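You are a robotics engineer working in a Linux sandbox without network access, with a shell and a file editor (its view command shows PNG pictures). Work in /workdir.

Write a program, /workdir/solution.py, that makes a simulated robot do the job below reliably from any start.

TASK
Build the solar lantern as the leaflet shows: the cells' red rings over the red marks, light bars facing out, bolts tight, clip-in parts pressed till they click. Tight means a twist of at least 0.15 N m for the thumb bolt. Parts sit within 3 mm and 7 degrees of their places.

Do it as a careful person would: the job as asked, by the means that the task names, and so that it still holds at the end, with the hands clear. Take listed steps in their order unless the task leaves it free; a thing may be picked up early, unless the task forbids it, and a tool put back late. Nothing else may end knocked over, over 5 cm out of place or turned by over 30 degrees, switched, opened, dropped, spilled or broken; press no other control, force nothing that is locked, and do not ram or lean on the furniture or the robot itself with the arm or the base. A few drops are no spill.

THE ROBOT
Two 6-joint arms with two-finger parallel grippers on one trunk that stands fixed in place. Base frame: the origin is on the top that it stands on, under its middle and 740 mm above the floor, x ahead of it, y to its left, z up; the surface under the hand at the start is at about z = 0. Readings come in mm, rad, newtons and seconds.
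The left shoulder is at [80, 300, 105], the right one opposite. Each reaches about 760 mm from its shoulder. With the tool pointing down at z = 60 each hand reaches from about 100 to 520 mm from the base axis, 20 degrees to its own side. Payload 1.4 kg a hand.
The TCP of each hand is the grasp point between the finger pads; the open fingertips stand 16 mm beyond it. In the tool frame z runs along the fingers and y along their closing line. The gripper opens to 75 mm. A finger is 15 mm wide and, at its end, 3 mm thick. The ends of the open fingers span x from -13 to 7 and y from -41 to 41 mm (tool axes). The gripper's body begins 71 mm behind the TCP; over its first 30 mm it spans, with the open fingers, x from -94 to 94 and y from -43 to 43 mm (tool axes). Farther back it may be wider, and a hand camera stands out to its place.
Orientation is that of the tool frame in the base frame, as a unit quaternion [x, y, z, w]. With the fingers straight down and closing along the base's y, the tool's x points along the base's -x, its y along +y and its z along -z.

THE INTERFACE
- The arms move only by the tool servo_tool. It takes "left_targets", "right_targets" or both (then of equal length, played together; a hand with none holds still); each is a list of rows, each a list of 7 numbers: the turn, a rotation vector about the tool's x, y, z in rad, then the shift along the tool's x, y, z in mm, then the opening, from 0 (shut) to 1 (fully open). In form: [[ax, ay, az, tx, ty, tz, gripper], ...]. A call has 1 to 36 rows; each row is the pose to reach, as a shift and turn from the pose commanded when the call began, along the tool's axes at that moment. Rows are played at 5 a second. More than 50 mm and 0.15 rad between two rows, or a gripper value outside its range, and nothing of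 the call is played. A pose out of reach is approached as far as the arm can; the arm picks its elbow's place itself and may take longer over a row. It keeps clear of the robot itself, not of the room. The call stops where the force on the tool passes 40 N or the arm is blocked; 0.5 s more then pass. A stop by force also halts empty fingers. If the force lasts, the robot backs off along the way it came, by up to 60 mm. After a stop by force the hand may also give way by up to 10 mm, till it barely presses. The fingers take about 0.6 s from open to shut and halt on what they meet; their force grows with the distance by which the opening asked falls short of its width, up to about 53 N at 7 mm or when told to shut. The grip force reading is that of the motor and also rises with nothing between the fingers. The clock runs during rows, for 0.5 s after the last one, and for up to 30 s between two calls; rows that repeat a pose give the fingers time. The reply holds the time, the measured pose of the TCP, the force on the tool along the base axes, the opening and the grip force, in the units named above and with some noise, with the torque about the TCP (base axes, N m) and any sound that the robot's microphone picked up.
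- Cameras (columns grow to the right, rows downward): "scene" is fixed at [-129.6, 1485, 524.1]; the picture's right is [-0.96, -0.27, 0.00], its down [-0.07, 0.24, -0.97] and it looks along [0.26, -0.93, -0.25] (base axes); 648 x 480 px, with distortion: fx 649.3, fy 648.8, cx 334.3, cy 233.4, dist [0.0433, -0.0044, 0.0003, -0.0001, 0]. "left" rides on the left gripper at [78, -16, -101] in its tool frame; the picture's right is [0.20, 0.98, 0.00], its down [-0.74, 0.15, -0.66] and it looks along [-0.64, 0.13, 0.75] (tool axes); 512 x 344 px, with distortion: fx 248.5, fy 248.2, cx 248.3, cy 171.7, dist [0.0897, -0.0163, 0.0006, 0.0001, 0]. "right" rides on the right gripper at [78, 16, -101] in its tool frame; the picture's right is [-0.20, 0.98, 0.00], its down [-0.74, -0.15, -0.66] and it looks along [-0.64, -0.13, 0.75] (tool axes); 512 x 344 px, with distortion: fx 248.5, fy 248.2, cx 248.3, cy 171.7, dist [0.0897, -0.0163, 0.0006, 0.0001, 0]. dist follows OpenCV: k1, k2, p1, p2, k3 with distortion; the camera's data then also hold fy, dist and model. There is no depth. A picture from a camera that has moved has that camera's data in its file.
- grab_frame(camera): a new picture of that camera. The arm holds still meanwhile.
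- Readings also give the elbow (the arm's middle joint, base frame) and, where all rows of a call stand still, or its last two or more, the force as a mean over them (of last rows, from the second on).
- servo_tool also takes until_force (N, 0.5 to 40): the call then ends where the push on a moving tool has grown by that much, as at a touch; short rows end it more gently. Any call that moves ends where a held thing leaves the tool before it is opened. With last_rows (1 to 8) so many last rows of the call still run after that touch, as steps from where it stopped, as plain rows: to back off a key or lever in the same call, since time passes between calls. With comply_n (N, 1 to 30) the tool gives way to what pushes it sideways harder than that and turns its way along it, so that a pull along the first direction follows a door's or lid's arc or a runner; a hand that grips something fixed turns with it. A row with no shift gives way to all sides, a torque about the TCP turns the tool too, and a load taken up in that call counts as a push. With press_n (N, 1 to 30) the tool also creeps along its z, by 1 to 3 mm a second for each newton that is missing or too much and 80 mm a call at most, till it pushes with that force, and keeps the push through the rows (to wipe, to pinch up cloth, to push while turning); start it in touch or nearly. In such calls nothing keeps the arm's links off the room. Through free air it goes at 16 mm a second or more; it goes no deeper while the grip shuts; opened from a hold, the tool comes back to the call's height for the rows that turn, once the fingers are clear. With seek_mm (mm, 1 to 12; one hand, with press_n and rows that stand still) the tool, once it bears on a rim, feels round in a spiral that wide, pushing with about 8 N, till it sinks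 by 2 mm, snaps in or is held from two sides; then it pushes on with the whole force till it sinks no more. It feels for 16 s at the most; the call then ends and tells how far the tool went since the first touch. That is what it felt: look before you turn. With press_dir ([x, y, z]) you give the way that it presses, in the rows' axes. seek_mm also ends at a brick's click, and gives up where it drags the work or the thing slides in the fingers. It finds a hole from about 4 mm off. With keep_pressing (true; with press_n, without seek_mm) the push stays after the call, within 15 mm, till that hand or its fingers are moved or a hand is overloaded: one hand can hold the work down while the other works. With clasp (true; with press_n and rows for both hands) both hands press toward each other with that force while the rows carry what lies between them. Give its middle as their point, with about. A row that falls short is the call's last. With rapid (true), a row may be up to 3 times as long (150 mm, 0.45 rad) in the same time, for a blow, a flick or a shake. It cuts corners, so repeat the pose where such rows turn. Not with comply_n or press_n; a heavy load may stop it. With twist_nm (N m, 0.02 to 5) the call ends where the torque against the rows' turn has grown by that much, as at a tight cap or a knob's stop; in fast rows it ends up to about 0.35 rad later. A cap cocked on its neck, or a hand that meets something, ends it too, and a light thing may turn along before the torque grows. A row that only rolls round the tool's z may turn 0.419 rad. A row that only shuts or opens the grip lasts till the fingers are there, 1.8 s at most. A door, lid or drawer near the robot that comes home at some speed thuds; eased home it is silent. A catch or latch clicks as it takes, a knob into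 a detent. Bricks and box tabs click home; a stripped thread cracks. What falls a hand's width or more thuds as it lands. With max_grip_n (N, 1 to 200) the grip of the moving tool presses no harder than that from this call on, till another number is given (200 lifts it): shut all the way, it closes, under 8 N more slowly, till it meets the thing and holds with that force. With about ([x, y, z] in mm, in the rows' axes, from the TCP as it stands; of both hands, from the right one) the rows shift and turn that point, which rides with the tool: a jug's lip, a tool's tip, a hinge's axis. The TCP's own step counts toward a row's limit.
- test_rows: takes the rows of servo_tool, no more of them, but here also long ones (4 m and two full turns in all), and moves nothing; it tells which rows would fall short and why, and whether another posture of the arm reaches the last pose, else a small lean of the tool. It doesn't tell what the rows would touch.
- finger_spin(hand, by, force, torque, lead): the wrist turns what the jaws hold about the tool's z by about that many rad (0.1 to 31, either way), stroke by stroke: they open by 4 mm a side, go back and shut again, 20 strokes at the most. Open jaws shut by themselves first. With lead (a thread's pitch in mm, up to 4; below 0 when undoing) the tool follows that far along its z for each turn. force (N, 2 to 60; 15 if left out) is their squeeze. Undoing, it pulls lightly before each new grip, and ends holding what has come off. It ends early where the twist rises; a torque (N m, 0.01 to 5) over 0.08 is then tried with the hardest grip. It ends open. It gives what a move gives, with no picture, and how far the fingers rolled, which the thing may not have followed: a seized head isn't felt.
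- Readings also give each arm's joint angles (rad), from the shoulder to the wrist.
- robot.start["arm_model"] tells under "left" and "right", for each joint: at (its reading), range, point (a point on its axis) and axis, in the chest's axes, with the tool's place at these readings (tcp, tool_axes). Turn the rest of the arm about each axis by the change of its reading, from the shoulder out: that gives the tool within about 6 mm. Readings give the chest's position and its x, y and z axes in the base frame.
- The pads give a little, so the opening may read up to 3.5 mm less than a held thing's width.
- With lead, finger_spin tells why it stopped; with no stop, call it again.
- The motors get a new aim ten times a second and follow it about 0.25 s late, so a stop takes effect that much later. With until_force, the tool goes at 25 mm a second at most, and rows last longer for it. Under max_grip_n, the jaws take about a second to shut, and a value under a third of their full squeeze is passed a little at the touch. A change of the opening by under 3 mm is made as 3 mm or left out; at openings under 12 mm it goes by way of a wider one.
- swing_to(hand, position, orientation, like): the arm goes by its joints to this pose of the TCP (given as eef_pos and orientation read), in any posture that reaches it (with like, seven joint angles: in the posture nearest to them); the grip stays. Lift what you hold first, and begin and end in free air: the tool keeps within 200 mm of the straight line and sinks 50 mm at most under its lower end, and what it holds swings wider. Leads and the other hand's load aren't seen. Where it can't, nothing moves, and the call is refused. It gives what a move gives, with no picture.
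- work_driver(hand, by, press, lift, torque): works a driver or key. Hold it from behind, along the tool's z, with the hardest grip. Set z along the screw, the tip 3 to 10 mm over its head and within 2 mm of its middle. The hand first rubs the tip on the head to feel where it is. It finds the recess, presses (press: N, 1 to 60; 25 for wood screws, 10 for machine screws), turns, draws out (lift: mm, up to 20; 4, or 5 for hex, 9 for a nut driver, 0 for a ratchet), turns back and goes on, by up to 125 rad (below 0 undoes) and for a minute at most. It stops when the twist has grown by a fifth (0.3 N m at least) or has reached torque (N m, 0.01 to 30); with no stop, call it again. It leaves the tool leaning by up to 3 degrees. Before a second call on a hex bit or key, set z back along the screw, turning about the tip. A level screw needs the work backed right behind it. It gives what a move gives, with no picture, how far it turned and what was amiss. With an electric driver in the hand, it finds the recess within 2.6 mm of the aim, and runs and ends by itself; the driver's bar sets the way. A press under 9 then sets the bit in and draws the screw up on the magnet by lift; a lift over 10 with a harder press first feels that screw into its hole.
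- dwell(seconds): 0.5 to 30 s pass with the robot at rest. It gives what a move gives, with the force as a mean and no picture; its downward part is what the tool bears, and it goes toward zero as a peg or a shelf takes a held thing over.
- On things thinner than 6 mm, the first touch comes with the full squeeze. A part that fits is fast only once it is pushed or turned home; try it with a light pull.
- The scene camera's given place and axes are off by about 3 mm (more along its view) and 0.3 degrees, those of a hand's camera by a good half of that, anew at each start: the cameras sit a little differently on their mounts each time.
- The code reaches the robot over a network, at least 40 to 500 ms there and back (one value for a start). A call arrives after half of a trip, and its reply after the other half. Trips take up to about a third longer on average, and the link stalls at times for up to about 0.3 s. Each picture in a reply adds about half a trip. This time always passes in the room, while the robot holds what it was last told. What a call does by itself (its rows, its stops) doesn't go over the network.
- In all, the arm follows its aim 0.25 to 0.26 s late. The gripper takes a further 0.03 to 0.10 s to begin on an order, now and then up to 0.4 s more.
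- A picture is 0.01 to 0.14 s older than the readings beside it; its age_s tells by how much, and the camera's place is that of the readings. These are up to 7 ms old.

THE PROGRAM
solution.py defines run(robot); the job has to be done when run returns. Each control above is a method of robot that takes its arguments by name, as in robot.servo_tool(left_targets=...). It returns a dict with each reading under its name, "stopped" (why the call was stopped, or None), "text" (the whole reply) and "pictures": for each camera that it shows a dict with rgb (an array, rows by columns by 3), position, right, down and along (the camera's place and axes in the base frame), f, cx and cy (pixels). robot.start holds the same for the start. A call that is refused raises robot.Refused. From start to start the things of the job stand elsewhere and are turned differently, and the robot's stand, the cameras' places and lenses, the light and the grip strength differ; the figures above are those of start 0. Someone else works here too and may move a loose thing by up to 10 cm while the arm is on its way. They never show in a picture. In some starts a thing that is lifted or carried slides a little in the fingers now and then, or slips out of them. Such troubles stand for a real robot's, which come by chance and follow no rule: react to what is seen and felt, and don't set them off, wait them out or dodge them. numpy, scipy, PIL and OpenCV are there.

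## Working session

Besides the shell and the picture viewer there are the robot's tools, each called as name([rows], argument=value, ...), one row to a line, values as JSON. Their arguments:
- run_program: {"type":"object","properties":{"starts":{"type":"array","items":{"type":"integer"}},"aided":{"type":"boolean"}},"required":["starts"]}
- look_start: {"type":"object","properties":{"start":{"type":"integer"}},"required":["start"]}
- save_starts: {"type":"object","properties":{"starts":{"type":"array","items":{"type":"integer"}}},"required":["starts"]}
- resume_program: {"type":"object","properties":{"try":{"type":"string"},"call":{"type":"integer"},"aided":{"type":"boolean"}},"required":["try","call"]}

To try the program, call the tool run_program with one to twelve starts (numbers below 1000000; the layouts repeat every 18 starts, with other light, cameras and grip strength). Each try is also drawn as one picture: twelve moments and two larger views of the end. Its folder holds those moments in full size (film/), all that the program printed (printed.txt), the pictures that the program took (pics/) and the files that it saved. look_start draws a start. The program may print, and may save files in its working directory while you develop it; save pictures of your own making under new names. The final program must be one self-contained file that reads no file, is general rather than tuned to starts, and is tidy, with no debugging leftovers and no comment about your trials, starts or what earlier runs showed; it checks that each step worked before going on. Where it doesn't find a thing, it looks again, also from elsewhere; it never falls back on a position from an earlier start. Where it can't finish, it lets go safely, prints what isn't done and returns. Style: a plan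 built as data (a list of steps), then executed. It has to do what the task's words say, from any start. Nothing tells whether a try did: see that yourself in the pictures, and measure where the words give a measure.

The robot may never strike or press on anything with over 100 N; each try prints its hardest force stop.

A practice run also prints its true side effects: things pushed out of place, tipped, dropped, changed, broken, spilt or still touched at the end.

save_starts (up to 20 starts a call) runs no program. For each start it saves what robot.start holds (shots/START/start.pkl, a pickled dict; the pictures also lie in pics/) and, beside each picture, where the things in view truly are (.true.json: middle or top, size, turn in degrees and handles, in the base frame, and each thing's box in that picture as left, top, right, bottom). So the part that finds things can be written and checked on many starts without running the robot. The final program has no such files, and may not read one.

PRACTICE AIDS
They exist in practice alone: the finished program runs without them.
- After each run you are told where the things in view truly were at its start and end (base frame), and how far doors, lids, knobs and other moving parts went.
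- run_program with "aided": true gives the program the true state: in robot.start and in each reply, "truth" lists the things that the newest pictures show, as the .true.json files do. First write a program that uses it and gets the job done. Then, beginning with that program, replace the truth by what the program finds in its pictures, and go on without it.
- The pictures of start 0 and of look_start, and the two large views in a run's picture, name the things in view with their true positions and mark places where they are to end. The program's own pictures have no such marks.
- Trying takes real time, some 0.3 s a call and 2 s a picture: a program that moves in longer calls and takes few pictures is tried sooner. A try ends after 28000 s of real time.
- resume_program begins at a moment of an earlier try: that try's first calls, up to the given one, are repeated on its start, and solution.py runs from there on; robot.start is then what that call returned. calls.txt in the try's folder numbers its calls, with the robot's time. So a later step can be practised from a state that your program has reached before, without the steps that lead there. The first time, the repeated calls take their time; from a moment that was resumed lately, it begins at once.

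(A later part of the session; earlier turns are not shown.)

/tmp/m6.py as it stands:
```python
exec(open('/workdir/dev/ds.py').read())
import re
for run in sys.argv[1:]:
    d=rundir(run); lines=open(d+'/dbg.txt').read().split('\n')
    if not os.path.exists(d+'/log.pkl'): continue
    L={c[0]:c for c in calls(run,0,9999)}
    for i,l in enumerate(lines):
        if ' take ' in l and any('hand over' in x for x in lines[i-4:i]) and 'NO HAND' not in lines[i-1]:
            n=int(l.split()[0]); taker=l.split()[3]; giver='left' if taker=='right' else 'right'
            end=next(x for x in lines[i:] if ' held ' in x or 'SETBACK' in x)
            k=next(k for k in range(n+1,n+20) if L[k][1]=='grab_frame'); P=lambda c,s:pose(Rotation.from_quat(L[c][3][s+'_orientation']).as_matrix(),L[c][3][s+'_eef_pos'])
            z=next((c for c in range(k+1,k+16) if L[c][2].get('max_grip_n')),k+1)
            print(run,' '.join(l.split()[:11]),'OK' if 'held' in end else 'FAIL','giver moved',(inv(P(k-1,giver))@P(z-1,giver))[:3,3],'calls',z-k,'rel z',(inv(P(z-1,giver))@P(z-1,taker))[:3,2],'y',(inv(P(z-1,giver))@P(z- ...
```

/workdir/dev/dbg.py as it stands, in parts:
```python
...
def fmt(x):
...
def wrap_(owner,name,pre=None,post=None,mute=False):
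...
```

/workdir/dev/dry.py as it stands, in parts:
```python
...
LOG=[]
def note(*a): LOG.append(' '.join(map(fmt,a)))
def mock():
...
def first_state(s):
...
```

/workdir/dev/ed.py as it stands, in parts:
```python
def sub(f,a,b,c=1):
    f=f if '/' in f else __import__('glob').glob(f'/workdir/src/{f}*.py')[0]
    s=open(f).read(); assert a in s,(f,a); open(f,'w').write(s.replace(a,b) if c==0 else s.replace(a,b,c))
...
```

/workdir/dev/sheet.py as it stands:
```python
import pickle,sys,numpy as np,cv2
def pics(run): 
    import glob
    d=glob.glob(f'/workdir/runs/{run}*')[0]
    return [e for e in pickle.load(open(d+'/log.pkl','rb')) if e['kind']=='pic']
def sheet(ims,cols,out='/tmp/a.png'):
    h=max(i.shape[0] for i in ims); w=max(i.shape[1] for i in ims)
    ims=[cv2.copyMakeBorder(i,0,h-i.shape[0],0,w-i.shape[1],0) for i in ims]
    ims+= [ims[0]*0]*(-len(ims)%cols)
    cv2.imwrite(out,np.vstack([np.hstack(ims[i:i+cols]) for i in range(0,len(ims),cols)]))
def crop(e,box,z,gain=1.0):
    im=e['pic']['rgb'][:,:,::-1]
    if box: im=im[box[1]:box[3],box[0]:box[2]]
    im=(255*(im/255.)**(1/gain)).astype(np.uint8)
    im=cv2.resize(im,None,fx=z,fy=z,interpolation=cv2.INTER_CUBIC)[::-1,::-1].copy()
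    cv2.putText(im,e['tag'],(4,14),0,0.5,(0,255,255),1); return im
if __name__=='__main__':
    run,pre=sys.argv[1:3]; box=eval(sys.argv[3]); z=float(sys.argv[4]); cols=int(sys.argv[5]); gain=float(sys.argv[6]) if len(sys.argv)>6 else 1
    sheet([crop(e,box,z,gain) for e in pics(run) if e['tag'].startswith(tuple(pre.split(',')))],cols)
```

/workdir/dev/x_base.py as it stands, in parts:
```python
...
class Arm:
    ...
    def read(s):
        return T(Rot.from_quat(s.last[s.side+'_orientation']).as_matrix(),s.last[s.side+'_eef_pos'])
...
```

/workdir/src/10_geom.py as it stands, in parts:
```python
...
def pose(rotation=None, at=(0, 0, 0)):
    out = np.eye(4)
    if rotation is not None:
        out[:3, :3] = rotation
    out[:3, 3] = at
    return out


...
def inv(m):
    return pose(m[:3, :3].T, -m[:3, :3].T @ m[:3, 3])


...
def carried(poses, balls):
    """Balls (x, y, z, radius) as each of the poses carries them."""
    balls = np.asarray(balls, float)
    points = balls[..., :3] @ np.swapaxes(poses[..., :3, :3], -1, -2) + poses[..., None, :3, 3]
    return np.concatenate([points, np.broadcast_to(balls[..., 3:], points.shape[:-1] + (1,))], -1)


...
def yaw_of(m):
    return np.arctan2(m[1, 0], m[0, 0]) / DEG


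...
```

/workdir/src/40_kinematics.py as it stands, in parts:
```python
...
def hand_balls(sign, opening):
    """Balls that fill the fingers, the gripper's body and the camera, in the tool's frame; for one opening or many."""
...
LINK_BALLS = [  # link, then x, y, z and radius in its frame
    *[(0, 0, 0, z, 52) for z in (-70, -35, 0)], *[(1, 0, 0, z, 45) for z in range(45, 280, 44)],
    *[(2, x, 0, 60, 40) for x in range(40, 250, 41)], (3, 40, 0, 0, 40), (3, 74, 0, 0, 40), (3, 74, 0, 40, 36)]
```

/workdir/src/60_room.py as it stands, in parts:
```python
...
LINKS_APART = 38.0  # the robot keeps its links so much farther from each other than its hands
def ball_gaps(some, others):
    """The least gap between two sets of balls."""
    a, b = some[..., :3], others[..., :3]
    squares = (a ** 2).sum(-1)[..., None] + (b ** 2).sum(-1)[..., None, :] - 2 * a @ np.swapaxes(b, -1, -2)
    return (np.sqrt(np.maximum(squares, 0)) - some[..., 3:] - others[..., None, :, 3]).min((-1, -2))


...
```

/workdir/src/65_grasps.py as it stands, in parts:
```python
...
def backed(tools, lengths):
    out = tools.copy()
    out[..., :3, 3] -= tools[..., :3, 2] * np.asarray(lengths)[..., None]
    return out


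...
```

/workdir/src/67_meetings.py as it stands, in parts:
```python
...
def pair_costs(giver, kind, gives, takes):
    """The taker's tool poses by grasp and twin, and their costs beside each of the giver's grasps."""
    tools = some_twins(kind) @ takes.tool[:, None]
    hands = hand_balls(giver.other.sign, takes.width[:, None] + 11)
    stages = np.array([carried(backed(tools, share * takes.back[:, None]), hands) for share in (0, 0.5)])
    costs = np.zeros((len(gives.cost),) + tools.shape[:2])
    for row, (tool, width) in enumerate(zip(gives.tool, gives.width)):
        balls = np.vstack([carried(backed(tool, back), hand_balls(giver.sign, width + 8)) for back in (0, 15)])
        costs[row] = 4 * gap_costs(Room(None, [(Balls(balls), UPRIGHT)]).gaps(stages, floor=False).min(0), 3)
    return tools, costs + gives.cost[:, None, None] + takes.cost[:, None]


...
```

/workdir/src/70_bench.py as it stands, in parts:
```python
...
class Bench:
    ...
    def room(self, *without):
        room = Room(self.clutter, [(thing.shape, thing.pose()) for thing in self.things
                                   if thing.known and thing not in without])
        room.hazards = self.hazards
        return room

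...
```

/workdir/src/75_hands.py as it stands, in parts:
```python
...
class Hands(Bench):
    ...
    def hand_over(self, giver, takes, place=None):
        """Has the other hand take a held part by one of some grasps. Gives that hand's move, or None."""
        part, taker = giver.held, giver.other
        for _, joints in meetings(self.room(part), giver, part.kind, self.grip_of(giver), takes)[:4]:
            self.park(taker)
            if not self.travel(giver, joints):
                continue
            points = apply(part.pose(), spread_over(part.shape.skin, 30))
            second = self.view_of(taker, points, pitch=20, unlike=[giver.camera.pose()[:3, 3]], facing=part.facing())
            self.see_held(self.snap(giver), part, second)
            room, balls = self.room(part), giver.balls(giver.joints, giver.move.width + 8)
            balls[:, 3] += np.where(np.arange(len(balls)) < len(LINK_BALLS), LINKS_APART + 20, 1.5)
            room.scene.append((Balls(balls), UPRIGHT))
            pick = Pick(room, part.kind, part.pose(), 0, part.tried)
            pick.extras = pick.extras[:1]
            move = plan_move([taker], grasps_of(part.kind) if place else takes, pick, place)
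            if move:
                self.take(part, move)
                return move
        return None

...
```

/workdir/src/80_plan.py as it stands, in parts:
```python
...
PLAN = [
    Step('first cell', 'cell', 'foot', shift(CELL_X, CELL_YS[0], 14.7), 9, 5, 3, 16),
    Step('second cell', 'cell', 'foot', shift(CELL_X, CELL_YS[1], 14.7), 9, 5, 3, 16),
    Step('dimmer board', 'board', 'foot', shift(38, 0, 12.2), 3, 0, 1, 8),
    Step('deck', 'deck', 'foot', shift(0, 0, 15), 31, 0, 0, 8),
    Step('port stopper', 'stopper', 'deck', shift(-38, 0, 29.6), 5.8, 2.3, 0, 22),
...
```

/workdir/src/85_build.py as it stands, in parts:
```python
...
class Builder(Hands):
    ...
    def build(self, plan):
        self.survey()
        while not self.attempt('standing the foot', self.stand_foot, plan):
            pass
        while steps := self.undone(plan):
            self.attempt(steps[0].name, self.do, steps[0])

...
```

```bash
cd /workdir && cat dev/dry.py dev/all.py; ls runs; grep -l "hand over" runs/*/dbg.txt 2>/dev/null | head; ls runs/028 | head -20
```

```text
"""plans a whole build offline: python3 dev/dry.py layouts... [j=jitter seed]"""
exec(open('/workdir/dev/all.py').read())
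LOG=[]
def note(*a): LOG.append(' '.join(map(fmt,a)))
def mock():
    def follow(s,path,opening=None,free=True,**o):
        if opening is not None: s.opening=opening; s.width=s.width if s.held else opening
        s.joints=s.aim=np.array(path[-1]); s.linkage.set(s.joints); return True
    Arm.follow=follow; Arm.play=lambda *a,**k:True; Arm.home_on=lambda *a,**k:None; Arm.anchor=lambda s:None
    def grip(s,o,f=200): s.opening=s.width=o
    Arm.grip=grip
    def close_on(part,move): move.arm.width=move.width; move.arm.opening=0; return True
    Hands.close_on=staticmethod(close_on)
    Bench.snap=lambda s,arm:'view'; Eyes.observe=lambda *a,**k:0.8
    for c,n in ((Builder,'see_lantern'),(Hands,'see_held'),(Hands,'check_on'),(Hands,'see_lying'),(Bench,'read_details'),(Fitting,'feel'),(Screwing,'look')): setattr(c,n,lambda *a,**k:False)
    def secure(s):
        if s.step.clip and s.move.place.extra>0.7*s.step.clip:
            c=s.builder.plan_touch(apply(s.part.pose(),s.part.shape.high*EZ))[0]
            if c==np.inf: note('NO POKE',s.step.name)
        s.part.put(s.host,s.seat,IN_SEAT)
    Fitting.secure=secure; Fitting.doubt=lambda s:0.5; Fitting.astray=lambda s:False
    def lower(s,aside,lowest): s.arm.slide_to(s.tool(max(s.move.place.extra,0))); return 0
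    Fitting.lower=lower; Fitting.hover=lambda s:s.lower(0,0)
    Screwing.sweep=lambda s:False; Screwing.tighten=lambda s:True
    def locate(s,t):
        t.lay(t.pose(),1,1); return True
    Bench.locate=locate
    wrap_(Bench,'travel',None,lambda c,r,s,arm,*a,**k:r or note('NO TRAVEL',arm))
    wrap_(Bench,'view_of',None,lambda c,r,s,arm,*a,**k:r or note('noview',arm))
    wrap_(Hands,'take',lambda s,p,m:note(f'{p.kind[:5]}:{m.arm.side[0]}{m.cost:.0f}'))
    wrap_(Builder,'lay_down',lambda s,m:note('LAY'))
    wrap_(Hands,'hand_over',None,lambda c,r,*a:note('HAND',bool(r)))
    wrap_(Builder,'shove',None,lambda c,r,s,p:(r or p.kind!='foot') and note('SHOVE',r))
    wrap_(Screwing,'__init__',None,lambda c,r,s,*a:note(f'screw{len(s.tools)}'))
def first_state(s):
    d=[d for d in sorted(glob.glob(f'/workdir/runs/0[2-9]*_start*')) if int(d.split('start')[1])%18==s and os.path.exists(d+'/st/0034.pkl')][-1]
    run=os.path.basename(d)[:3]+':'+d.split('start')[1]
    c=state(run,int(sorted(os.listdir(d+'/st'))[1][:4])); b=state(run,34)
    for t,u in zip(b.things,c.things):
        if not t.known and t.parent is None:
            t.lay(u.pose(),1,1)
            for e in b.family(t): e.known=True; b.clutter.excuse(e)
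    return b
if __name__=='__main__':
    done=False
    for s in map(int,sys.argv[1:]):
        b=first_state(s); t=time.time(); LOG.clear()
        if not done: mock(); done=True
        b.survey=lambda:None
        try: b.build(PLAN); r='ok'
        except (Trouble,Setback) as e: r='FAIL '+str(e)
        print(s,r,f'{time.time()-t:.0f}s foot',fmt(b.foot.pose()[:2,3].round()),round(yaw_of(b.foot.pose())),'|',' '.join(LOG),flush=True)
import os; os.environ['OMP_NUM_THREADS']=os.environ['OPENBLAS_NUM_THREADS']='1'
import glob,pickle,sys,time,json
for f in sorted(glob.glob('/workdir/src/*.py')): exec(compile(open(f).read(),f,'exec'))
cv2.setNumThreads(1)
np.set_printoptions(precision=2,suppress=True,linewidth=170)
sys.path.insert(0,'/workdir/dev')
from sheet import sheet
def getlog(pat): return pickle.load(open(sorted(glob.glob(f'/workdir/runs/{pat}/log.pkl'))[-1],'rb'))
def survey_log(s): return getlog(f'00[89]_start{s}' if s<14 else f'010_start{s}')
def truths(log):
    T={}
    for n,k,r in log:
        for x in r.get('truth') or []: T[(x['name'],tuple(x['centre']))]=x
    return list(T.values())
def overlay(view,things,z=2,box=None,gain=1.3,tag='',only=None):
    pic=view.picture; cam=view.camera(); P=[]
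    for t in things:
        if t.known and (only is None or t in only) and view.share_in_sight(t.shape,t.pose())>0:
            P.append(Outline(pic,cam,view.scene(t,things),2.0).pixels)
    P=np.vstack(P) if P else np.zeros((0,2))
    if box is None: box=(0,0,512,290) if only is None or not len(P) else np.r_[np.maximum(P.min(0)-15,0),np.minimum(P.max(0)+15,pic.size)].astype(int)
    if z>50: z=min(z/(box[2]-box[0]),0.75*z/(box[3]-box[1]))
    im=(255*(pic.rgb[box[1]:box[3],box[0]:box[2],::-1]/255)**(1/gain)).astype(np.uint8)
    im=cv2.resize(im,None,fx=z,fy=z,interpolation=cv2.INTER_CUBIC)
    for p in P:
        q=(p-box[:2]+0.5)*z-0.5
        cv2.circle(im,tuple(int(v) for v in np.rint(q*16)),9,(255,0,255),-1,cv2.LINE_AA,4)
    im=im[::-1,::-1].copy(); cv2.putText(im,tag,(4,14),0,0.5,(0,255,255),1); return im
class Stub: pass
def rundir(run):
    a,_,b=str(run).partition(':'); return sorted(glob.glob(f'/workdir/runs/{int(a):03d}_start{b or "*"}'))[-1]
def replay_survey(s):
    log=survey_log(s); R=Stub(); R.start=log[0][2]; B=Belief(); A={k:Arm(R,B,k) for k in('left','right')}; views=[]; A['left'].other,A['right'].other=A['right'],A['left']
    for n,k,r in log[1:]:
        if n=='grab_frame': views.append(View(A[k['camera']],r['pictures'][k['camera']]))
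        else: [a.take_reading(r) for a in A.values()]
    return log,B,A,views
def compare(view,things,t,size=200,tag=''):
    "real crop beside rendered crop"
    pic=view.picture; cam=view.camera(); P=pic.project(apply(inv(cam)@t.pose(),t.shape.skin)); c=(P.min(0)+P.max(0))/2; h=(P.max(0)-P.min(0)).max()/2+6
    g=np.linspace(h,-h,size); px=np.stack(np.meshgrid(g,g),-1)+c
    real=lookup(pic.rgb,px,cv2.INTER_CUBIC); col=trace(view.scene(t,things),cam[:3,3],pic.rays(px)@cam[:3,:3].T)[1].reshape(size,size,3)
    im=np.clip(np.vstack([real,col])[...,::-1],0,255).astype(np.uint8).copy(); cv2.putText(im,tag,(2,12),0,0.45,(0,255,255),1); return im
def draw_map(C,things,tag='',z=3):
    C.distance(np.zeros((1,3))); h=C.heights
    im=np.zeros(h.shape+(3,),np.uint8); im[C.bare]=(80,80,20); im[h>0]=cv2.applyColorMap(np.clip(h,0,255).astype(np.uint8),cv2.COLORMAP_AUTUMN)[h>0]; im[h>160]=(200,200,200)
    im=cv2.resize(im,None,fx=z,fy=z,interpolation=cv2.INTER_NEAREST)
    for t in things:
        if t.known:
            for p in apply(t.pose(),t.shape.skin):
                q=((p-GRID_LOW)/CELL+0.5)*z; im[int(np.clip(q[0],0,im.shape[0]-1)),int(np.clip(q[1],0,im.shape[1]-1))]=(255,255,0) if t.kind not in('handle','core','knob','stopper','disc','globe') else (255,0,255)
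    im=im[::-1,::-1].copy(); cv2.putText(im,tag,(4,14),0,0.5,(0,255,255),1); return im
def state(run,n):
    "loads a pickled Builder offline"
    if 'Upk' not in globals(): exec(open('/workdir/dev/dbg.py').read(),globals()); np.set_printoptions(precision=2)
    return load_state(rundir(run)+f'/st/{n:04d}.pkl')
def why(end,arm,G):
    t,c=end.survey(arm,G); rows=np.flatnonzero(np.isfinite(c.min((1,2))))
    o=best_options(end,arm,G,rows,t,c) if len(rows) else []
    return {int(r):x.cost for r,x in zip(rows,o) if x.cost<np.inf},len(rows)
002_start1
003_start0
004_start0
005_start0
006_start0
007_start0
008_start0
008_start9
009_start1
009_start10
009_start11
009_start12
009_start13
009_start2
009_start3
009_start4
009_start5
009_start6
009_start7
009_start8
010_start14
010_start15
010_start16
010_start17
011_start0
011_start1
012_start0
013_start0
014_start0
015_start0
016_start0
017_start0
018_start0
019_start0
020_start0
021_start0
022_start0
022_start1
022_start2
022_start3
022_start4
022_start6
023_start1
023_start10
023_start2
023_start3
023_start4
023_start5
023_start6
023_start7
023_start8
023_start9
024_start0
024_start11
024_start12
024_start13
024_start14
024_start15
024_start16
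024_start17
024_start7
024_start9
025_start0
026_start1
026_start11
026_start12
026_start13
026_start14
026_start15
026_start16
026_start17
026_start2
026_start9
027_start20
027_start21
027_start22
027_start23
027_start24
027_start26
027_start27
027_start29
027_start32
027_start35
028_start18
028_start19
028_start20
028_start23
028_start25
028_start26
028_start27
028_start28
028_start30
028_start31
028_start33
028_start34
runs/026_start1/dbg.txt
runs/026_start11/dbg.txt
runs/026_start12/dbg.txt
runs/026_start13/dbg.txt
runs/026_start14/dbg.txt
runs/026_start15/dbg.txt
runs/026_start16/dbg.txt
runs/026_start17/dbg.txt
runs/026_start9/dbg.txt
runs/027_start20/dbg.txtls: cannot access 'runs/028': No such file or directory
```

```bash
cd /workdir && grep -n "hand over" runs/02[678]_*/dbg.txt | cut -c1-120; python3 /tmp/m6.py 26:1 26:11 26:12 26:13 26:14 26:15 26:16 26:17 26:9 27:20 27:22 27:23 27:26 27:27 27:29 27:32 27:35 28:18 28:19 28:25 28:31 2>&1 | cut -c1-220
```

```text
runs/026_start1/dbg.txt:96:173 hand over left 19 True
runs/026_start11/dbg.txt:106:195 hand over left 26 True
runs/026_start11/dbg.txt:273:526 hand over right 36 True
runs/026_start11/dbg.txt:275:526 hand over right 12 False
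runs/026_start12/dbg.txt:381:725 hand over left 36 True
runs/026_start13/dbg.txt:112:226 hand over left 26 True
runs/026_start13/dbg.txt:401:807 hand over left 36 True
runs/026_start14/dbg.txt:110:220 hand over left 26 True
runs/026_start15/dbg.txt:114:213 hand over left 16 True
runs/026_start16/dbg.txt:105:190 hand over left 26 True
runs/026_start16/dbg.txt:381:713 hand over left 36 True
runs/026_start17/dbg.txt:100:189 hand over left 3 True
runs/026_start17/dbg.txt:118:220 hand over left 3 True
runs/026_start17/dbg.txt:136:256 hand over left 3 True
runs/026_start17/dbg.txt:154:291 hand over left 4 True
runs/026_start17/dbg.txt:248:460 hand over left 32 True
runs/026_start17/dbg.txt:250:460 hand over left 13 False
runs/026_start17/dbg.txt:256:475 hand over right 32 True
runs/026_start9/dbg.txt:129:244 hand over left 27 True
runs/027_start20/dbg.txt:100:194 hand over left 26 True
runs/027_start21/dbg.txt:99:173 hand over left 27 True
runs/027_start22/dbg.txt:107:186 hand over left 27 True
runs/027_start23/dbg.txt:211:386 hand over left 36 True
runs/027_start23/dbg.txt:213:386 hand over left 20 False
runs/027_start24/dbg.txt:99:183 hand over left 27 True
runs/027_start26/dbg.txt:101:187 hand over left 27 True
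runs/027_start26/dbg.txt:119:218 hand over left 27 True
runs/027_start27/dbg.txt:215:414 hand over left 23 True
runs/027_start27/dbg.txt:217:414 hand over left 23 False
runs/027_start27/dbg.txt:224:430 hand over right 36 True
runs/027_start27/dbg.txt:243:463 hand over left 23 True
runs/027_start27/dbg.txt:245:463 hand over left 23 False
runs/027_start27/dbg.txt:252:481 hand over right 36 True
runs/027_start27/dbg.txt:335:624 hand over left 19 True
runs/027_start27/dbg.txt:343:638 hand over left 21 False
runs/027_start27/dbg.txt:356:655 hand over left 19 True
runs/027_start27/dbg.txt:364:675 hand over left 20 False
runs/027_start27/dbg.txt:370:691 hand over right 35 True
runs/027_start29/dbg.txt:97:174 hand over left 26 True
runs/027_start32/dbg.txt:106:209 hand over left 27 True
runs/027_start35/dbg.txt:107:211 hand over left 24 True
runs/028_start18/dbg.txt:104:192 hand over right 16 True
runs/028_start18/dbg.txt:122:227 hand over left 24 True
runs/028_start18/dbg.txt:140:260 hand over left 24 True
runs/028_start18/dbg.txt:158:295 hand over left 24 True
runs/028_start19/dbg.txt:123:231 hand over left 16 True
runs/028_start25/dbg.txt:118:212 hand over left 26 True
26:1 177 take stopper right c10.8 w12 | lean 89 x0 o30 OK giver moved [ 0.08 -0.11  0.01] calls 5 rel z [-0.98 -0.17 -0.14] y [ 0.15 -0.01 -0.99]
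26:11 200 take stopper right c10.7 w12 | lean 93 x0 o30 OK giver moved [-0.28  0.22 -0.07] calls 6 rel z [-0.95 -0.31  0.01] y [ 0.03 -0.11 -0.99]
26:12 730 take handle right c3.5 w12 | lean 70 x0 o30 OK giver moved [-0.12  0.19 -0.09] calls 5 rel z [-0.91 -0.41 -0.04] y [ 0.03  0.03 -1.  ]
26:13 231 take stopper right c10.7 w12 | lean 51 x0 o30 OK giver moved [ 0.03  0.74 -0.18] calls 4 rel z [ 0.86  0.21 -0.47] y [-0.47 -0.05 -0.88]
26:13 813 take handle right c3.6 w12 | lean 71 x0 o30 OK giver moved [ 0.8 -0.6 -0.1] calls 6 rel z [ 0.93  0.34 -0.14] y [-0.14 -0.05 -0.99]
26:14 224 take stopper right c10.2 w12 | lean 73 x0 o30 OK giver moved [ 0.73  0.02 -0.27] calls 7 rel z [ 0.84  0.14 -0.52] y [-0.54  0.12 -0.84]
26:15 218 take stopper right c9.8 w12 | lean 68 x0 o30 OK giver moved [ 0.24 -0.27  0.09] calls 7 rel z [-0.98 -0.13 -0.17] y [ 0.18 -0.03 -0.98]
26:16 195 take stopper right c10.5 w12 | lean 76 x0 o30 OK giver moved [ 1.01  0.6  -0.87] calls 5 rel z [ 0.76  0.17 -0.63] y [-0.65  0.12 -0.75]
26:16 718 take handle right c3.4 w12 | lean 62 x0 o30 OK giver moved [-0.91  0.09 -0.33] calls 7 rel z [ 0.88  0.27 -0.38] y [-0.41  0.08 -0.91]
26:17 193 take stopper right c15.4 w12 | lean 90 x0 o30 FAIL giver moved [ 8.43  4.56 -3.94] calls 7 rel z [ 0.78  0.38 -0.49] y [-0.52 -0.04 -0.86]
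26:17 225 take stopper right c13.6 w12 | lean 91 x0 o30 FAIL giver moved [ 7.64  4.33 -3.01] calls 7 rel z [ 0.78  0.38 -0.5 ] y [-0.53 -0.04 -0.85]
26:17 261 take stopper right c14.0 w12 | lean 90 x0 o30 FAIL giver moved [ 8.99  4.89 -3.49] calls 7 rel z [ 0.79  0.38 -0.48] y [-0.5  -0.04 -0.86]
26:17 296 take stopper right c13.5 w12 | lean 90 x0 o30 OK giver moved [ 2.05 -0.12 -1.1 ] calls 7 rel z [ 0.77  0.37 -0.52] y [-0.53 -0.07 -0.84]
26:17 464 take bar right c12.8 w12 | lean 54 x0 o30 OK giver moved [-0.06  0.21 -0.06] calls 4 rel z [-0.28  0.95 -0.1 ] y [-0.51 -0.06  0.86]
26:17 479 take bar left c7.9 w3 | lean 70 x0 o21 OK giver moved [0.32 0.16 0.2 ] calls 6 rel z [-0.97 -0.03 -0.23] y [-0.23 -0.06  0.97]
26:9 249 take stopper right c11.5 w12 | lean 67 x0 o30 OK giver moved [ 3.25  0.79 -0.77] calls 7 rel z [ 0.79  0.21 -0.57] y [-0.56 -0.12 -0.82]
27:22 191 take stopper right c9.6 w12 | lean 59 x0 o30 OK giver moved [ 0.58 -0.13  0.15] calls 7 rel z [-0.99  0.04 -0.15] y [ 0.15  0.   -0.99]
Traceback (most recent call last):
  File "/tmp/m6.py", line 13, in <module>
    print(run,' '.join(l.split()[:11]),'OK' if 'held' in end else 'FAIL','giver moved',(inv(P(k-1,giver))@P(z-1,giver))[:3,3],'calls',z-k,'rel z',(inv(P(z-1,giver))@P(z-1,taker))[:3,2],'y',(inv(P(z-1,giver))@P(z-1,taker)
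                                                                                                          ~^^^^^^^^^^^
  File "/tmp/m6.py", line 11, in <lambda>
    k=next(k for k in range(n+1,n+20) if L[k][1]=='grab_frame'); P=lambda c,s:pose(Rotation.from_quat(L[c][3][s+'_orientation']).as_matrix(),L[c][3][s+'_eef_pos'])
                                                                                                      ~~~~~~~^^^^^^^^^^^^^^^^^^
KeyError: 'left_orientation'
```

```bash
cd /workdir && cat dev/ed.py && python3 - <<'E'
exec(open('dev/ed.py').read())
sub('75',"""            room, balls = self.room(part), giver.balls(giver.joints, giver.move.width + 8)
            balls[:, 3] += np.where(np.arange(len(balls)) < len(LINK_BALLS), LINKS_APART + 20, 1.5)
""","""            room, balls = self.room(part), giver.balls(giver.joints, giver.move.width + 8)
            balls = np.vstack([balls, carried(giver.hand.pose(), hand_balls(giver.sign, giver.width))])
            balls[:, 3] += np.where(np.arange(len(balls)) < len(LINK_BALLS), LINKS_APART + 20, 1.5)
""")
sub('67',"""        balls = np.vstack([carried(backed(tool, back), hand_balls(giver.sign, width + 8)) for back in (0, 15)])
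""","""        balls = np.vstack([carried(backed(tool, back), hand_balls(giver.sign, width + more))
                           for back, more in ((0, -1), (0, 8), (15, 8))])
""")
E
cat > /tmp/h1.py <<'E'
exec(open('/workdir/dev/dry.py').read().split("if __name__")[0])
done=False
for s in map(int,sys.argv[1:]):
    b=first_state(s); t=time.time(); LOG.clear()
    if not done:
        mock(); done=True
        def tk(s,p,m):
            g=m.arm.other
            if g.held is p:
                A=carried(g.hand.pose(),hand_balls(g.sign,g.width)); 
                gaps=[ball_gaps(A,carried(backed(m.pick.tool,k),hand_balls(m.arm.sign,w))) for k,w in ((0,m.pick.opening),(5,m.pick.opening),(0,m.width))]
                R=inv(g.hand.pose())@m.pick.tool
                note('\n   GAP',np.round(gaps,1),'gw',g.width,'tw',m.width,'o',m.pick.opening,'z',R[:3,2].round(2),'y',R[:3,1].round(2),'part in giver',p.local[:3,3].round(1),'in taker',inv(m.hold)[:3,3].round(1),'\n')
        wrap_(Hands,'take',tk)
    b.survey=lambda:None
    try: b.build(PLAN[:5]); r='ok'
    except (Trouble,Setback) as e: r='FAIL '+str(e)
    print(s,r,f'{time.time()-t:.0f}s foot',fmt(b.foot.pose()[:2,3].round()),round(yaw_of(b.foot.pose())),'|',' '.join(LOG),flush=True)
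E
(python3 /tmp/h1.py 0 1 2 3 4 5 6 7 8 > /tmp/h1a.txt 2>&1 & python3 /tmp/h1.py 9 10 11 12 13 14 15 16 17 > /tmp/h1b.txt 2>&1; wait); cat /tmp/h1a.txt /tmp/h1b.txt; sed -n 1,110p src/35_parts.py | grep -n -i "stopper"
```

```text
def sub(f,a,b,c=1):
    f=f if '/' in f else __import__('glob').glob(f'/workdir/src/{f}*.py')[0]
    s=open(f).read(); assert a in s,(f,a); open(f,'w').write(s.replace(a,b) if c==0 else s.replace(a,b,c))
def between(f,a,b,new):
    "replaces from the start of a up to (not including) b; b=None: to the end"
    f=f if '/' in f else __import__('glob').glob(f'/workdir/src/{f}*.py')[0]
    s=open(f).read(); i=s.index(a); j=len(s) if b is None else s.index(b,i+1); open(f,'w').write(s[:i]+new+s[j:])
Traceback (most recent call last):
  File "/tmp/h1.py", line 16, in <module>
    try: b.build(PLAN[:5]); r='ok'
         ~~~~~~~^^^^^^^^^^
  File "/workdir/src/85_build.py", line 292, in build
    self.attempt(steps[0].name, self.do, steps[0])
    ~~~~~~~~~~~~^^^^^^^^^^^^^^^^^^^^^^^^^^^^^^^^^^
  File "/workdir/src/85_build.py", line 277, in attempt
    action(*arguments)
    ~~~~~~^^^^^^^^^^^^
  File "/workdir/src/85_build.py", line 259, in do
    self.begun[step.name] = Fitting(self, step, self.fetch(step))
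                                                ~~~~~~~~~~^^^^^^
  File "/workdir/src/85_build.py", line 237, in fetch
    self.take(part, move)
    ~~~~~~~~~^^^^^^^^^^^^
  File "<string>", line 69, in g
  File "<string>", line 69, in g
  File "/workdir/src/75_hands.py", line 71, in take
    if isinstance(holder, Thing) and holder.kind in SEATS and self.came_along(view, holder, part.pose() @ inv(seat)):
                                                              ~~~~~~~~~~~~~~~^^^^^^^^^^^^^^^^^^^^^^^^^^^^^^^^^^^^^^^
  File "/workdir/src/75_hands.py", line 80, in came_along
    stays, old = self.eyes.fit(view, holder)[1], holder.local
                 ~~~~~~~~~~~~~^^^^^^^^^^^^^^
  File "/workdir/src/55_eyes.py", line 114, in fit
    camera = view.camera()
             ^^^^^^^^^^^
AttributeError: 'str' object has no attribute 'camera'
Traceback (most recent call last):
  File "/tmp/h1.py", line 16, in <module>
    try: b.build(PLAN[:5]); r='ok'
         ~~~~~~~^^^^^^^^^^
  File "/workdir/src/85_build.py", line 292, in build
    self.attempt(steps[0].name, self.do, steps[0])
    ~~~~~~~~~~~~^^^^^^^^^^^^^^^^^^^^^^^^^^^^^^^^^^
  File "/workdir/src/85_build.py", line 277, in attempt
    action(*arguments)
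    ~~~~~~^^^^^^^^^^^^
  File "/workdir/src/85_build.py", line 259, in do
    self.begun[step.name] = Fitting(self, step, self.fetch(step))
                                                ~~~~~~~~~~^^^^^^
  File "/workdir/src/85_build.py", line 237, in fetch
    self.take(part, move)
    ~~~~~~~~~^^^^^^^^^^^^
  File "<string>", line 69, in g
  File "<string>", line 69, in g
  File "/workdir/src/75_hands.py", line 71, in take
    if isinstance(holder, Thing) and holder.kind in SEATS and self.came_along(view, holder, part.pose() @ inv(seat)):
                                                              ~~~~~~~~~~~~~~~^^^^^^^^^^^^^^^^^^^^^^^^^^^^^^^^^^^^^^^
  File "/workdir/src/75_hands.py", line 80, in came_along
    stays, old = self.eyes.fit(view, holder)[1], holder.local
                 ~~~~~~~~~~~~~^^^^^^^^^^^^^^
  File "/workdir/src/55_eyes.py", line 114, in fit
    camera = view.camera()
             ^^^^^^^^^^^
AttributeError: 'str' object has no attribute 'camera'
61:    'stopper': Shape(Prism('red', 11.6, 19.8, 6, 13.8), Prism('red', 5.6, 12.8, 0, 6)),
84:SPARE_SEATS = {'handle': shift(44.3, 38.5, 12.6), 'stopper': shift(72.5, -31.8, 6.8)}  # in the tray
102:    'stopper': Looks('red', (0, 0, 8), 300, 2, [ON_END, OVER, UPRIGHT, ON_SIDE]),
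```

```bash
cd /workdir && sed -i "s/(Hands,'see_lying'),/(Hands,'see_lying'),(Hands,'came_along'),/" dev/dry.py && (python3 /tmp/h1.py 0 1 2 3 4 5 6 7 8 > /tmp/h1a.txt 2>&1 & python3 /tmp/h1.py 9 10 11 12 13 14 15 16 17 > /tmp/h1b.txt 2>&1; wait); cat /tmp/h1a.txt /tmp/h1b.txt
```

```text
0 ok 66s foot [346. 24.] -60 | foot:r4 LAY cell:l6 cell:l6 board:l6 deck:l3 stopp:l7 LAY stopp:l9 LAY stopp:l5
1 ok 43s foot [289. -101.] 101 | cell:l6 cell:l7 board:l6 deck:l3 stopp:l6 LAY stopp:l10 LAY stopp:r5
2 ok 47s foot [374. 92.] 0 | foot:r5 LAY cell:l6 cell:l7 board:l6 deck:l3 stopp:l6 LAY stopp:l8 LAY stopp:l5
3 ok 63s foot [290. -44.] -40 | foot:r4 LAY cell:l6 cell:l6 board:l6 deck:l3 stopp:l7 LAY stopp:l8 LAY stopp:l5
4 ok 45s foot [308. -70.] -27 | cell:l6 cell:l6 board:l6 deck:l3 stopp:l6 LAY stopp:l8 LAY stopp:l5
5 ok 18s foot [417. 92.] 151 | cell:l6 cell:l6 board:l6 deck:l3 stopp:l8 LAY stopp:l6
6 ok 45s foot [311. -66.] -125 | cell:l6 cell:r7 board:r6 deck:l3 stopp:r6 LAY stopp:r11 LAY stopp:l5
7 ok 32s foot [262. 24.] -80 | foot:l4 LAY cell:l6 cell:l6 board:l6 deck:l3 stopp:l6 LAY stopp:l8 LAY stopp:l5
8 ok 20s foot [290. -44.] 100 | foot:l4 LAY cell:l6 cell:l6 board:l6 deck:l3 stopp:l8 
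   GAP [4.2 5.6 2.8] gw 20 tw 12 o 30 z [-0.85 -0.21 -0.49] y [0.5  0.  -0.87] part in giver [-8.7 -0. 10. ] in taker [2.1 0. 24.8] 
 stopp:r11 HAND True
9 ok 66s foot [290. -10.] 140 | foot:l4 LAY cell:l6 cell:l6 board:l6 deck:l3 stopp:l7 LAY stopp:l8 LAY stopp:l6
10 ok 24s foot [346. 24.] -20 | foot:l4 LAY cell:l6 cell:l6 board:l6 deck:l3 stopp:l8 
   GAP [4.9 6.5 3. ] gw 20 tw 12 o 30 z [-0.79 -0.21 -0.57] y [0.59 0.  -0.81] part in giver [-8.1 -0.  9.1] in taker [2.1 0. 24.8] 
 stopp:r11 HAND True
11 ok 52s foot [290. 24.] 140 | foot:r4 LAY cell:l6 cell:l6 board:l6 deck:l3 stopp:l6 LAY stopp:l9 LAY stopp:l5
12 ok 26s foot [234. -112.] 100 | foot:r4 LAY cell:l7 cell:l6 board:l6 deck:l3 stopp:l8 LAY stopp:r5
13 ok 55s foot [234. -44.] 120 | foot:l4 LAY cell:l6 cell:l6 board:l6 deck:l3 stopp:l6 LAY stopp:l8 LAY stopp:l5
14 ok 49s foot [268. -89.] -88 | cell:l6 cell:l7 board:r6 deck:l3 stopp:r7 LAY stopp:r10 LAY stopp:l5
15 ok 20s foot [346. 126.] 160 | foot:l4 LAY cell:l7 cell:l7 LAY cell:l6 board:l7 deck:l3 stopp:l8 LAY stopp:l5
16 ok 35s foot [374. 58.] -60 | foot:l4 LAY cell:l13 cell:l8 board:l6 deck:l3 stopp:l7 LAY stopp:l8 LAY stopp:l5
17 ok 19s foot [150. 92.] -140 | foot:r13 LAY cell:l6 cell:r8 board:l6 deck:l3 stopp:r8 
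   GAP [4. 5.2 2.6] gw 20 tw 12 o 30 z [-0.87 0.21 -0.44] y [-0.45 0.  0.89] part in giver [-8.9 0. 10.5] in taker [2.1 0. 24.8] 
 stopp:l12 HAND True
```

```bash
cd /workdir && rm -rf /tmp/srcnew && cp -r src /tmp/srcnew && cp bak/src_028/67_meetings.py bak/src_028/75_hands.py src/ && (python3 /tmp/h1.py 0 1 2 3 4 6 7 8 > /tmp/h1a.txt 2>&1 & python3 /tmp/h1.py 9 10 11  13 14 15 16 17 > /tmp/h1b.txt 2>&1; wait); cp /tmp/srcnew/* src/; grep -h -A1 GAP /tmp/h1a.txt /tmp/h1b.txt | grep GAP; grep -c . /tmp/h1a.txt; diff -r src bak/src_028 | head -60
```

```text
   GAP [0.7 2.1 1. ] gw 20 tw 12 o 30 z [-0.98 -0.21 0.05] y [-0.05 0.  -1. ] part in giver [-10. -0. 14.] in taker [2.1 0. 24.8] 
   GAP [1.1 2.3 1.1] gw 20 tw 12 o 30 z [-0.98 -0.21 -0. ] y [0. -0. -1.] part in giver [-10.  0.  13.5] in taker [2.1 0. 24.8] 
   GAP [-0.1 1.5 0.6] gw 20 tw 12 o 30 z [-0.97 0.21 0.15] y [0.16 0.  0.99] part in giver [-9.9 -0. 15.1] in taker [2.1 0. 24.8] 
   GAP [1.6 2.7 1.3] gw 20 tw 12 o 30 z [-0.98 -0.21 -0.05] y [0.05 -0.  -1. ] part in giver [-10.  0. 13.] in taker [2.1 0. 24.8] 
   GAP [2.7 3.2 1.7] gw 20 tw 12 o 30 z [-0.97 -0.21 -0.15] y [0.16 -0.  -0.99] part in giver [-9.9 0. 11.9] in taker [2.1 0. 24.8] 
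   GAP [0.9 2.1 1.4] gw 20 tw 12 o 30 z [0.82 0.21 -0.53] y [-0.54 -0.  -0.84] part in giver [8.4 -0.  9.6] in taker [2.1 0. 24.8] 
   GAP [1.1 2.3 1.1] gw 20 tw 12 o 30 z [-0.98 -0.21 -0. ] y [0. 0. -1.] part in giver [-10.  -0.  13.5] in taker [2.1 0. 24.8] 
   GAP [4.2 6.9 1.3] gw 20 tw 12 o 30 z [-0.87 -0.  -0.5 ] y [0.5  0.  -0.87] part in giver [-8.7 -0. 10. ] in taker [0. 0. 25.] 
   GAP [0.9 2.1 1.4] gw 20 tw 12 o 30 z [0.82 0.21 -0.53] y [-0.54 -0.  -0.84] part in giver [8.4 0. 9.6] in taker [2.1 0. 24.8] 
   GAP [5.1 7.8 1.5] gw 20 tw 12 o 30 z [-0.81 -0.  -0.59] y [0.59 0.  -0.81] part in giver [-8.1 -0.  9.1] in taker [0. 0. 25.] 
   GAP [1.6 2.7 1.3] gw 20 tw 12 o 30 z [-0.98 -0.21 -0.05] y [0.05 0.  -1. ] part in giver [-10. -0. 13.] in taker [2.1 0. 24.8] 
   GAP [0.3 1.7 0.8] gw 20 tw 12 o 30 z [0.87 0.21 -0.44] y [-0.45 -0.  -0.89] part in giver [8.9 0. 10.5] in taker [2.1 0. 24.8] 
   GAP [1.9 2.8 2.1] gw 20 tw 12 o 30 z [0.76 0.21 -0.62] y [-0.63 -0.  -0.78] part in giver [7.8 0. 8.7] in taker [2.1 0. 24.8] 
   GAP [0.9 2.1 1.4] gw 20 tw 12 o 30 z [0.82 0.21 -0.53] y [-0.54 -0.  -0.84] part in giver [8.4 0. 9.6] in taker [2.1 0. 24.8] 
   GAP [0.9 2.1 1.4] gw 20 tw 12 o 30 z [0.82 0.21 -0.53] y [-0.54 -0.  -0.84] part in giver [8.4 0. 9.6] in taker [2.1 0. 24.8] 
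24
diff -r src/30_vision.py bak/src_028/30_vision.py
61a62
>         self.slopes, self.blurs = {}, {}
71c72
<         return np.argmin([norm(self.tints - tint(np.array(colour))) for colour in PALETTE.values()], 0).astype(np.uint8)
---
>         return np.argmin([norm(self.tints - tint(np.array(colour))) for colour in PALETTE.values()], 0)
76d76
<     @functools.lru_cache(9)
78c78,80
<         return cv2.GaussianBlur(self.rgb, (0, 0), blur)
---
>         if blur not in self.blurs:
>             self.blurs[blur] = cv2.GaussianBlur(self.rgb, (0, 0), blur)
>         return self.blurs[blur]
80d81
<     @functools.lru_cache(9)
83,87c84,90
<         soft = self.soft(blur)
<         both = np.dstack([cv2.Sobel(soft, -1, 1, 0, scale=1 / 8), cv2.Sobel(soft, -1, 0, 1, scale=1 / 8)])
<         power = (both ** 2).sum(2)
<         level = np.sqrt(cv2.GaussianBlur(power, (0, 0), 1.5 * blur) + power)
<         return both * (~self.hidden / (0.7 * level + 6.0 / blur))[..., None]
---
>         if blur not in self.slopes:
>             soft = self.soft(blur)
>             both = np.dstack([cv2.Sobel(soft, -1, 1, 0, scale=1 / 8), cv2.Sobel(soft, -1, 0, 1, scale=1 / 8)])
>             power = (both ** 2).sum(2)
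>             level = np.sqrt(cv2.GaussianBlur(power, (0, 0), 1.5 * blur) + power)
>             self.slopes[blur] = both * (~self.hidden / (0.7 * level + 6.0 / blur))[..., None]
>         return self.slopes[blur]
diff -r src/67_meetings.py bak/src_028/67_meetings.py
21,22c21
<         balls = np.vstack([carried(backed(tool, back), hand_balls(giver.sign, width + more))
<                            for back, more in ((0, -1), (0, 8), (15, 8))])
---
>         balls = np.vstack([carried(backed(tool, back), hand_balls(giver.sign, width + 8)) for back in (0, 15)])
diff -r src/75_hands.py bak/src_028/75_hands.py
144d143
<             balls = np.vstack([balls, carried(giver.hand.pose(), hand_balls(giver.sign, giver.width))])
```

```bash
cd /workdir && sed -i 's/for back, more in ((0, -1), (0, 8), (15, 8))/for back, more in ((0, 1.5), (0, 8), (15, 8))/' src/67_meetings.py && (python3 /tmp/h1.py 0 1 2 3 4 6 7 8 > /tmp/h1a.txt 2>&1 & python3 /tmp/h1.py 9 10 11  13 14 15 16 17 > /tmp/h1b.txt 2>&1; wait); cat /tmp/h1a.txt /tmp/h1b.txt | sed 's/foot:.*deck//' | cut -c1-170
```

```text
0 FAIL no hand can bring the stopper to its place 153s foot [346. 24.] -60 | :l3 stopp:l17 HAND False HAND False LAY stopp:l7 HAND False HAND False LAY stopp:l7 HAND Fals
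1 ok 38s foot [289. -101.] 101 | cell:l6 cell:l7 board:l6 deck:l3 stopp:l9 HAND False HAND False LAY stopp:l8 
   GAP [3.4 3.9 2.4] gw 20 tw 12 o 30 z [-0.93 -0.21 -0.3 ] y [0.31 -0.  -0.95] part in giver [-9.5 0. 10.4] in taker [2.1 0. 24.8] 
 stopp:r12 HAND True
2 ok 50s foot [374. 92.] 0 | :l3 stopp:l6 LAY stopp:l8 LAY stopp:l5
3 ok 36s foot [290. -44.] -40 | :l3 stopp:l22 
   GAP [3.3 3.9 2.3] gw 20 tw 12 o 30 z [-0.93 -0.21 -0.3 ] y [0.31 0.  -0.95] part in giver [-9.4 -0. 11.8] in taker [2.1 0. 24.8] 
 stopp:r12 HAND True
4 ok 44s foot [308. -70.] -27 | cell:l6 cell:l6 board:l6 deck:l3 stopp:l9 HAND False HAND False LAY stopp:l8 
   GAP [3.9 4.8 2.5] gw 20 tw 12 o 30 z [-0.89 -0.21 -0.4 ] y [0.41 -0.  -0.91] part in giver [-9.1 0. 10.9] in taker [2.1 0. 24.8] 
 stopp:r12 HAND True
6 ok 27s foot [311. -66.] -125 | cell:l6 cell:r7 board:r6 deck:l3 stopp:r20 
   GAP [3.3 3.9 2.3] gw 20 tw 12 o 30 z [-0.93 0.21 -0.3 ] y [-0.31 -0.  0.95] part in giver [-9.5 -0. 11.9] in taker [2.1 0. 24.8] 
 stopp:l12 HAND True
7 ok 41s foot [262. 24.] -80 | :l3 stopp:l6 LAY stopp:l8 LAY stopp:l5
8 ok 27s foot [290. -44.] 100 | :l3 stopp:l8 
   GAP [4.2 5.6 2.8] gw 20 tw 12 o 30 z [-0.85 -0.21 -0.49] y [0.5  0.  -0.87] part in giver [-8.7 -0. 10. ] in taker [2.1 0. 24.8] 
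 stopp:r11 HAND True
9 ok 66s foot [290. -10.] 140 | :l3 stopp:l7 LAY stopp:l8 LAY stopp:l6
10 ok 23s foot [346. 24.] -20 | :l3 stopp:l8 
   GAP [4.9 6.5 3. ] gw 20 tw 12 o 30 z [-0.79 -0.21 -0.57] y [0.59 0.  -0.81] part in giver [-8.1 -0.  9.1] in taker [2.1 0. 24.8] 
 stopp:r11 HAND True
11 ok 54s foot [290. 24.] 140 | :l3 stopp:l6 LAY stopp:l9 LAY stopp:l5
13 ok 54s foot [234. -44.] 120 | :l3 stopp:l6 LAY stopp:l8 LAY stopp:l5
14 ok 29s foot [268. -89.] -88 | cell:l6 cell:l7 board:r6 deck:l3 stopp:r8 
   GAP [3.3 3.9 2.3] gw 20 tw 12 o 30 z [-0.93 0.21 -0.3 ] y [-0.31 0.  0.95] part in giver [-9.5 0. 11.9] in taker [2.1 0. 24.8] 
 stopp:l12 HAND True
15 ok 24s foot [346. 126.] 160 | :l3 stopp:l8 LAY stopp:l5
16 ok 44s foot [374. 58.] -60 | :l3 stopp:l7 LAY stopp:l8 LAY stopp:l5
17 ok 25s foot [150. 92.] -140 | :l3 stopp:r8 
   GAP [4. 5.2 2.6] gw 20 tw 12 o 30 z [-0.87 0.21 -0.44] y [-0.45 0.  0.89] part in giver [-8.9 0. 10.5] in taker [2.1 0. 24.8] 
 stopp:l12 HAND True
```

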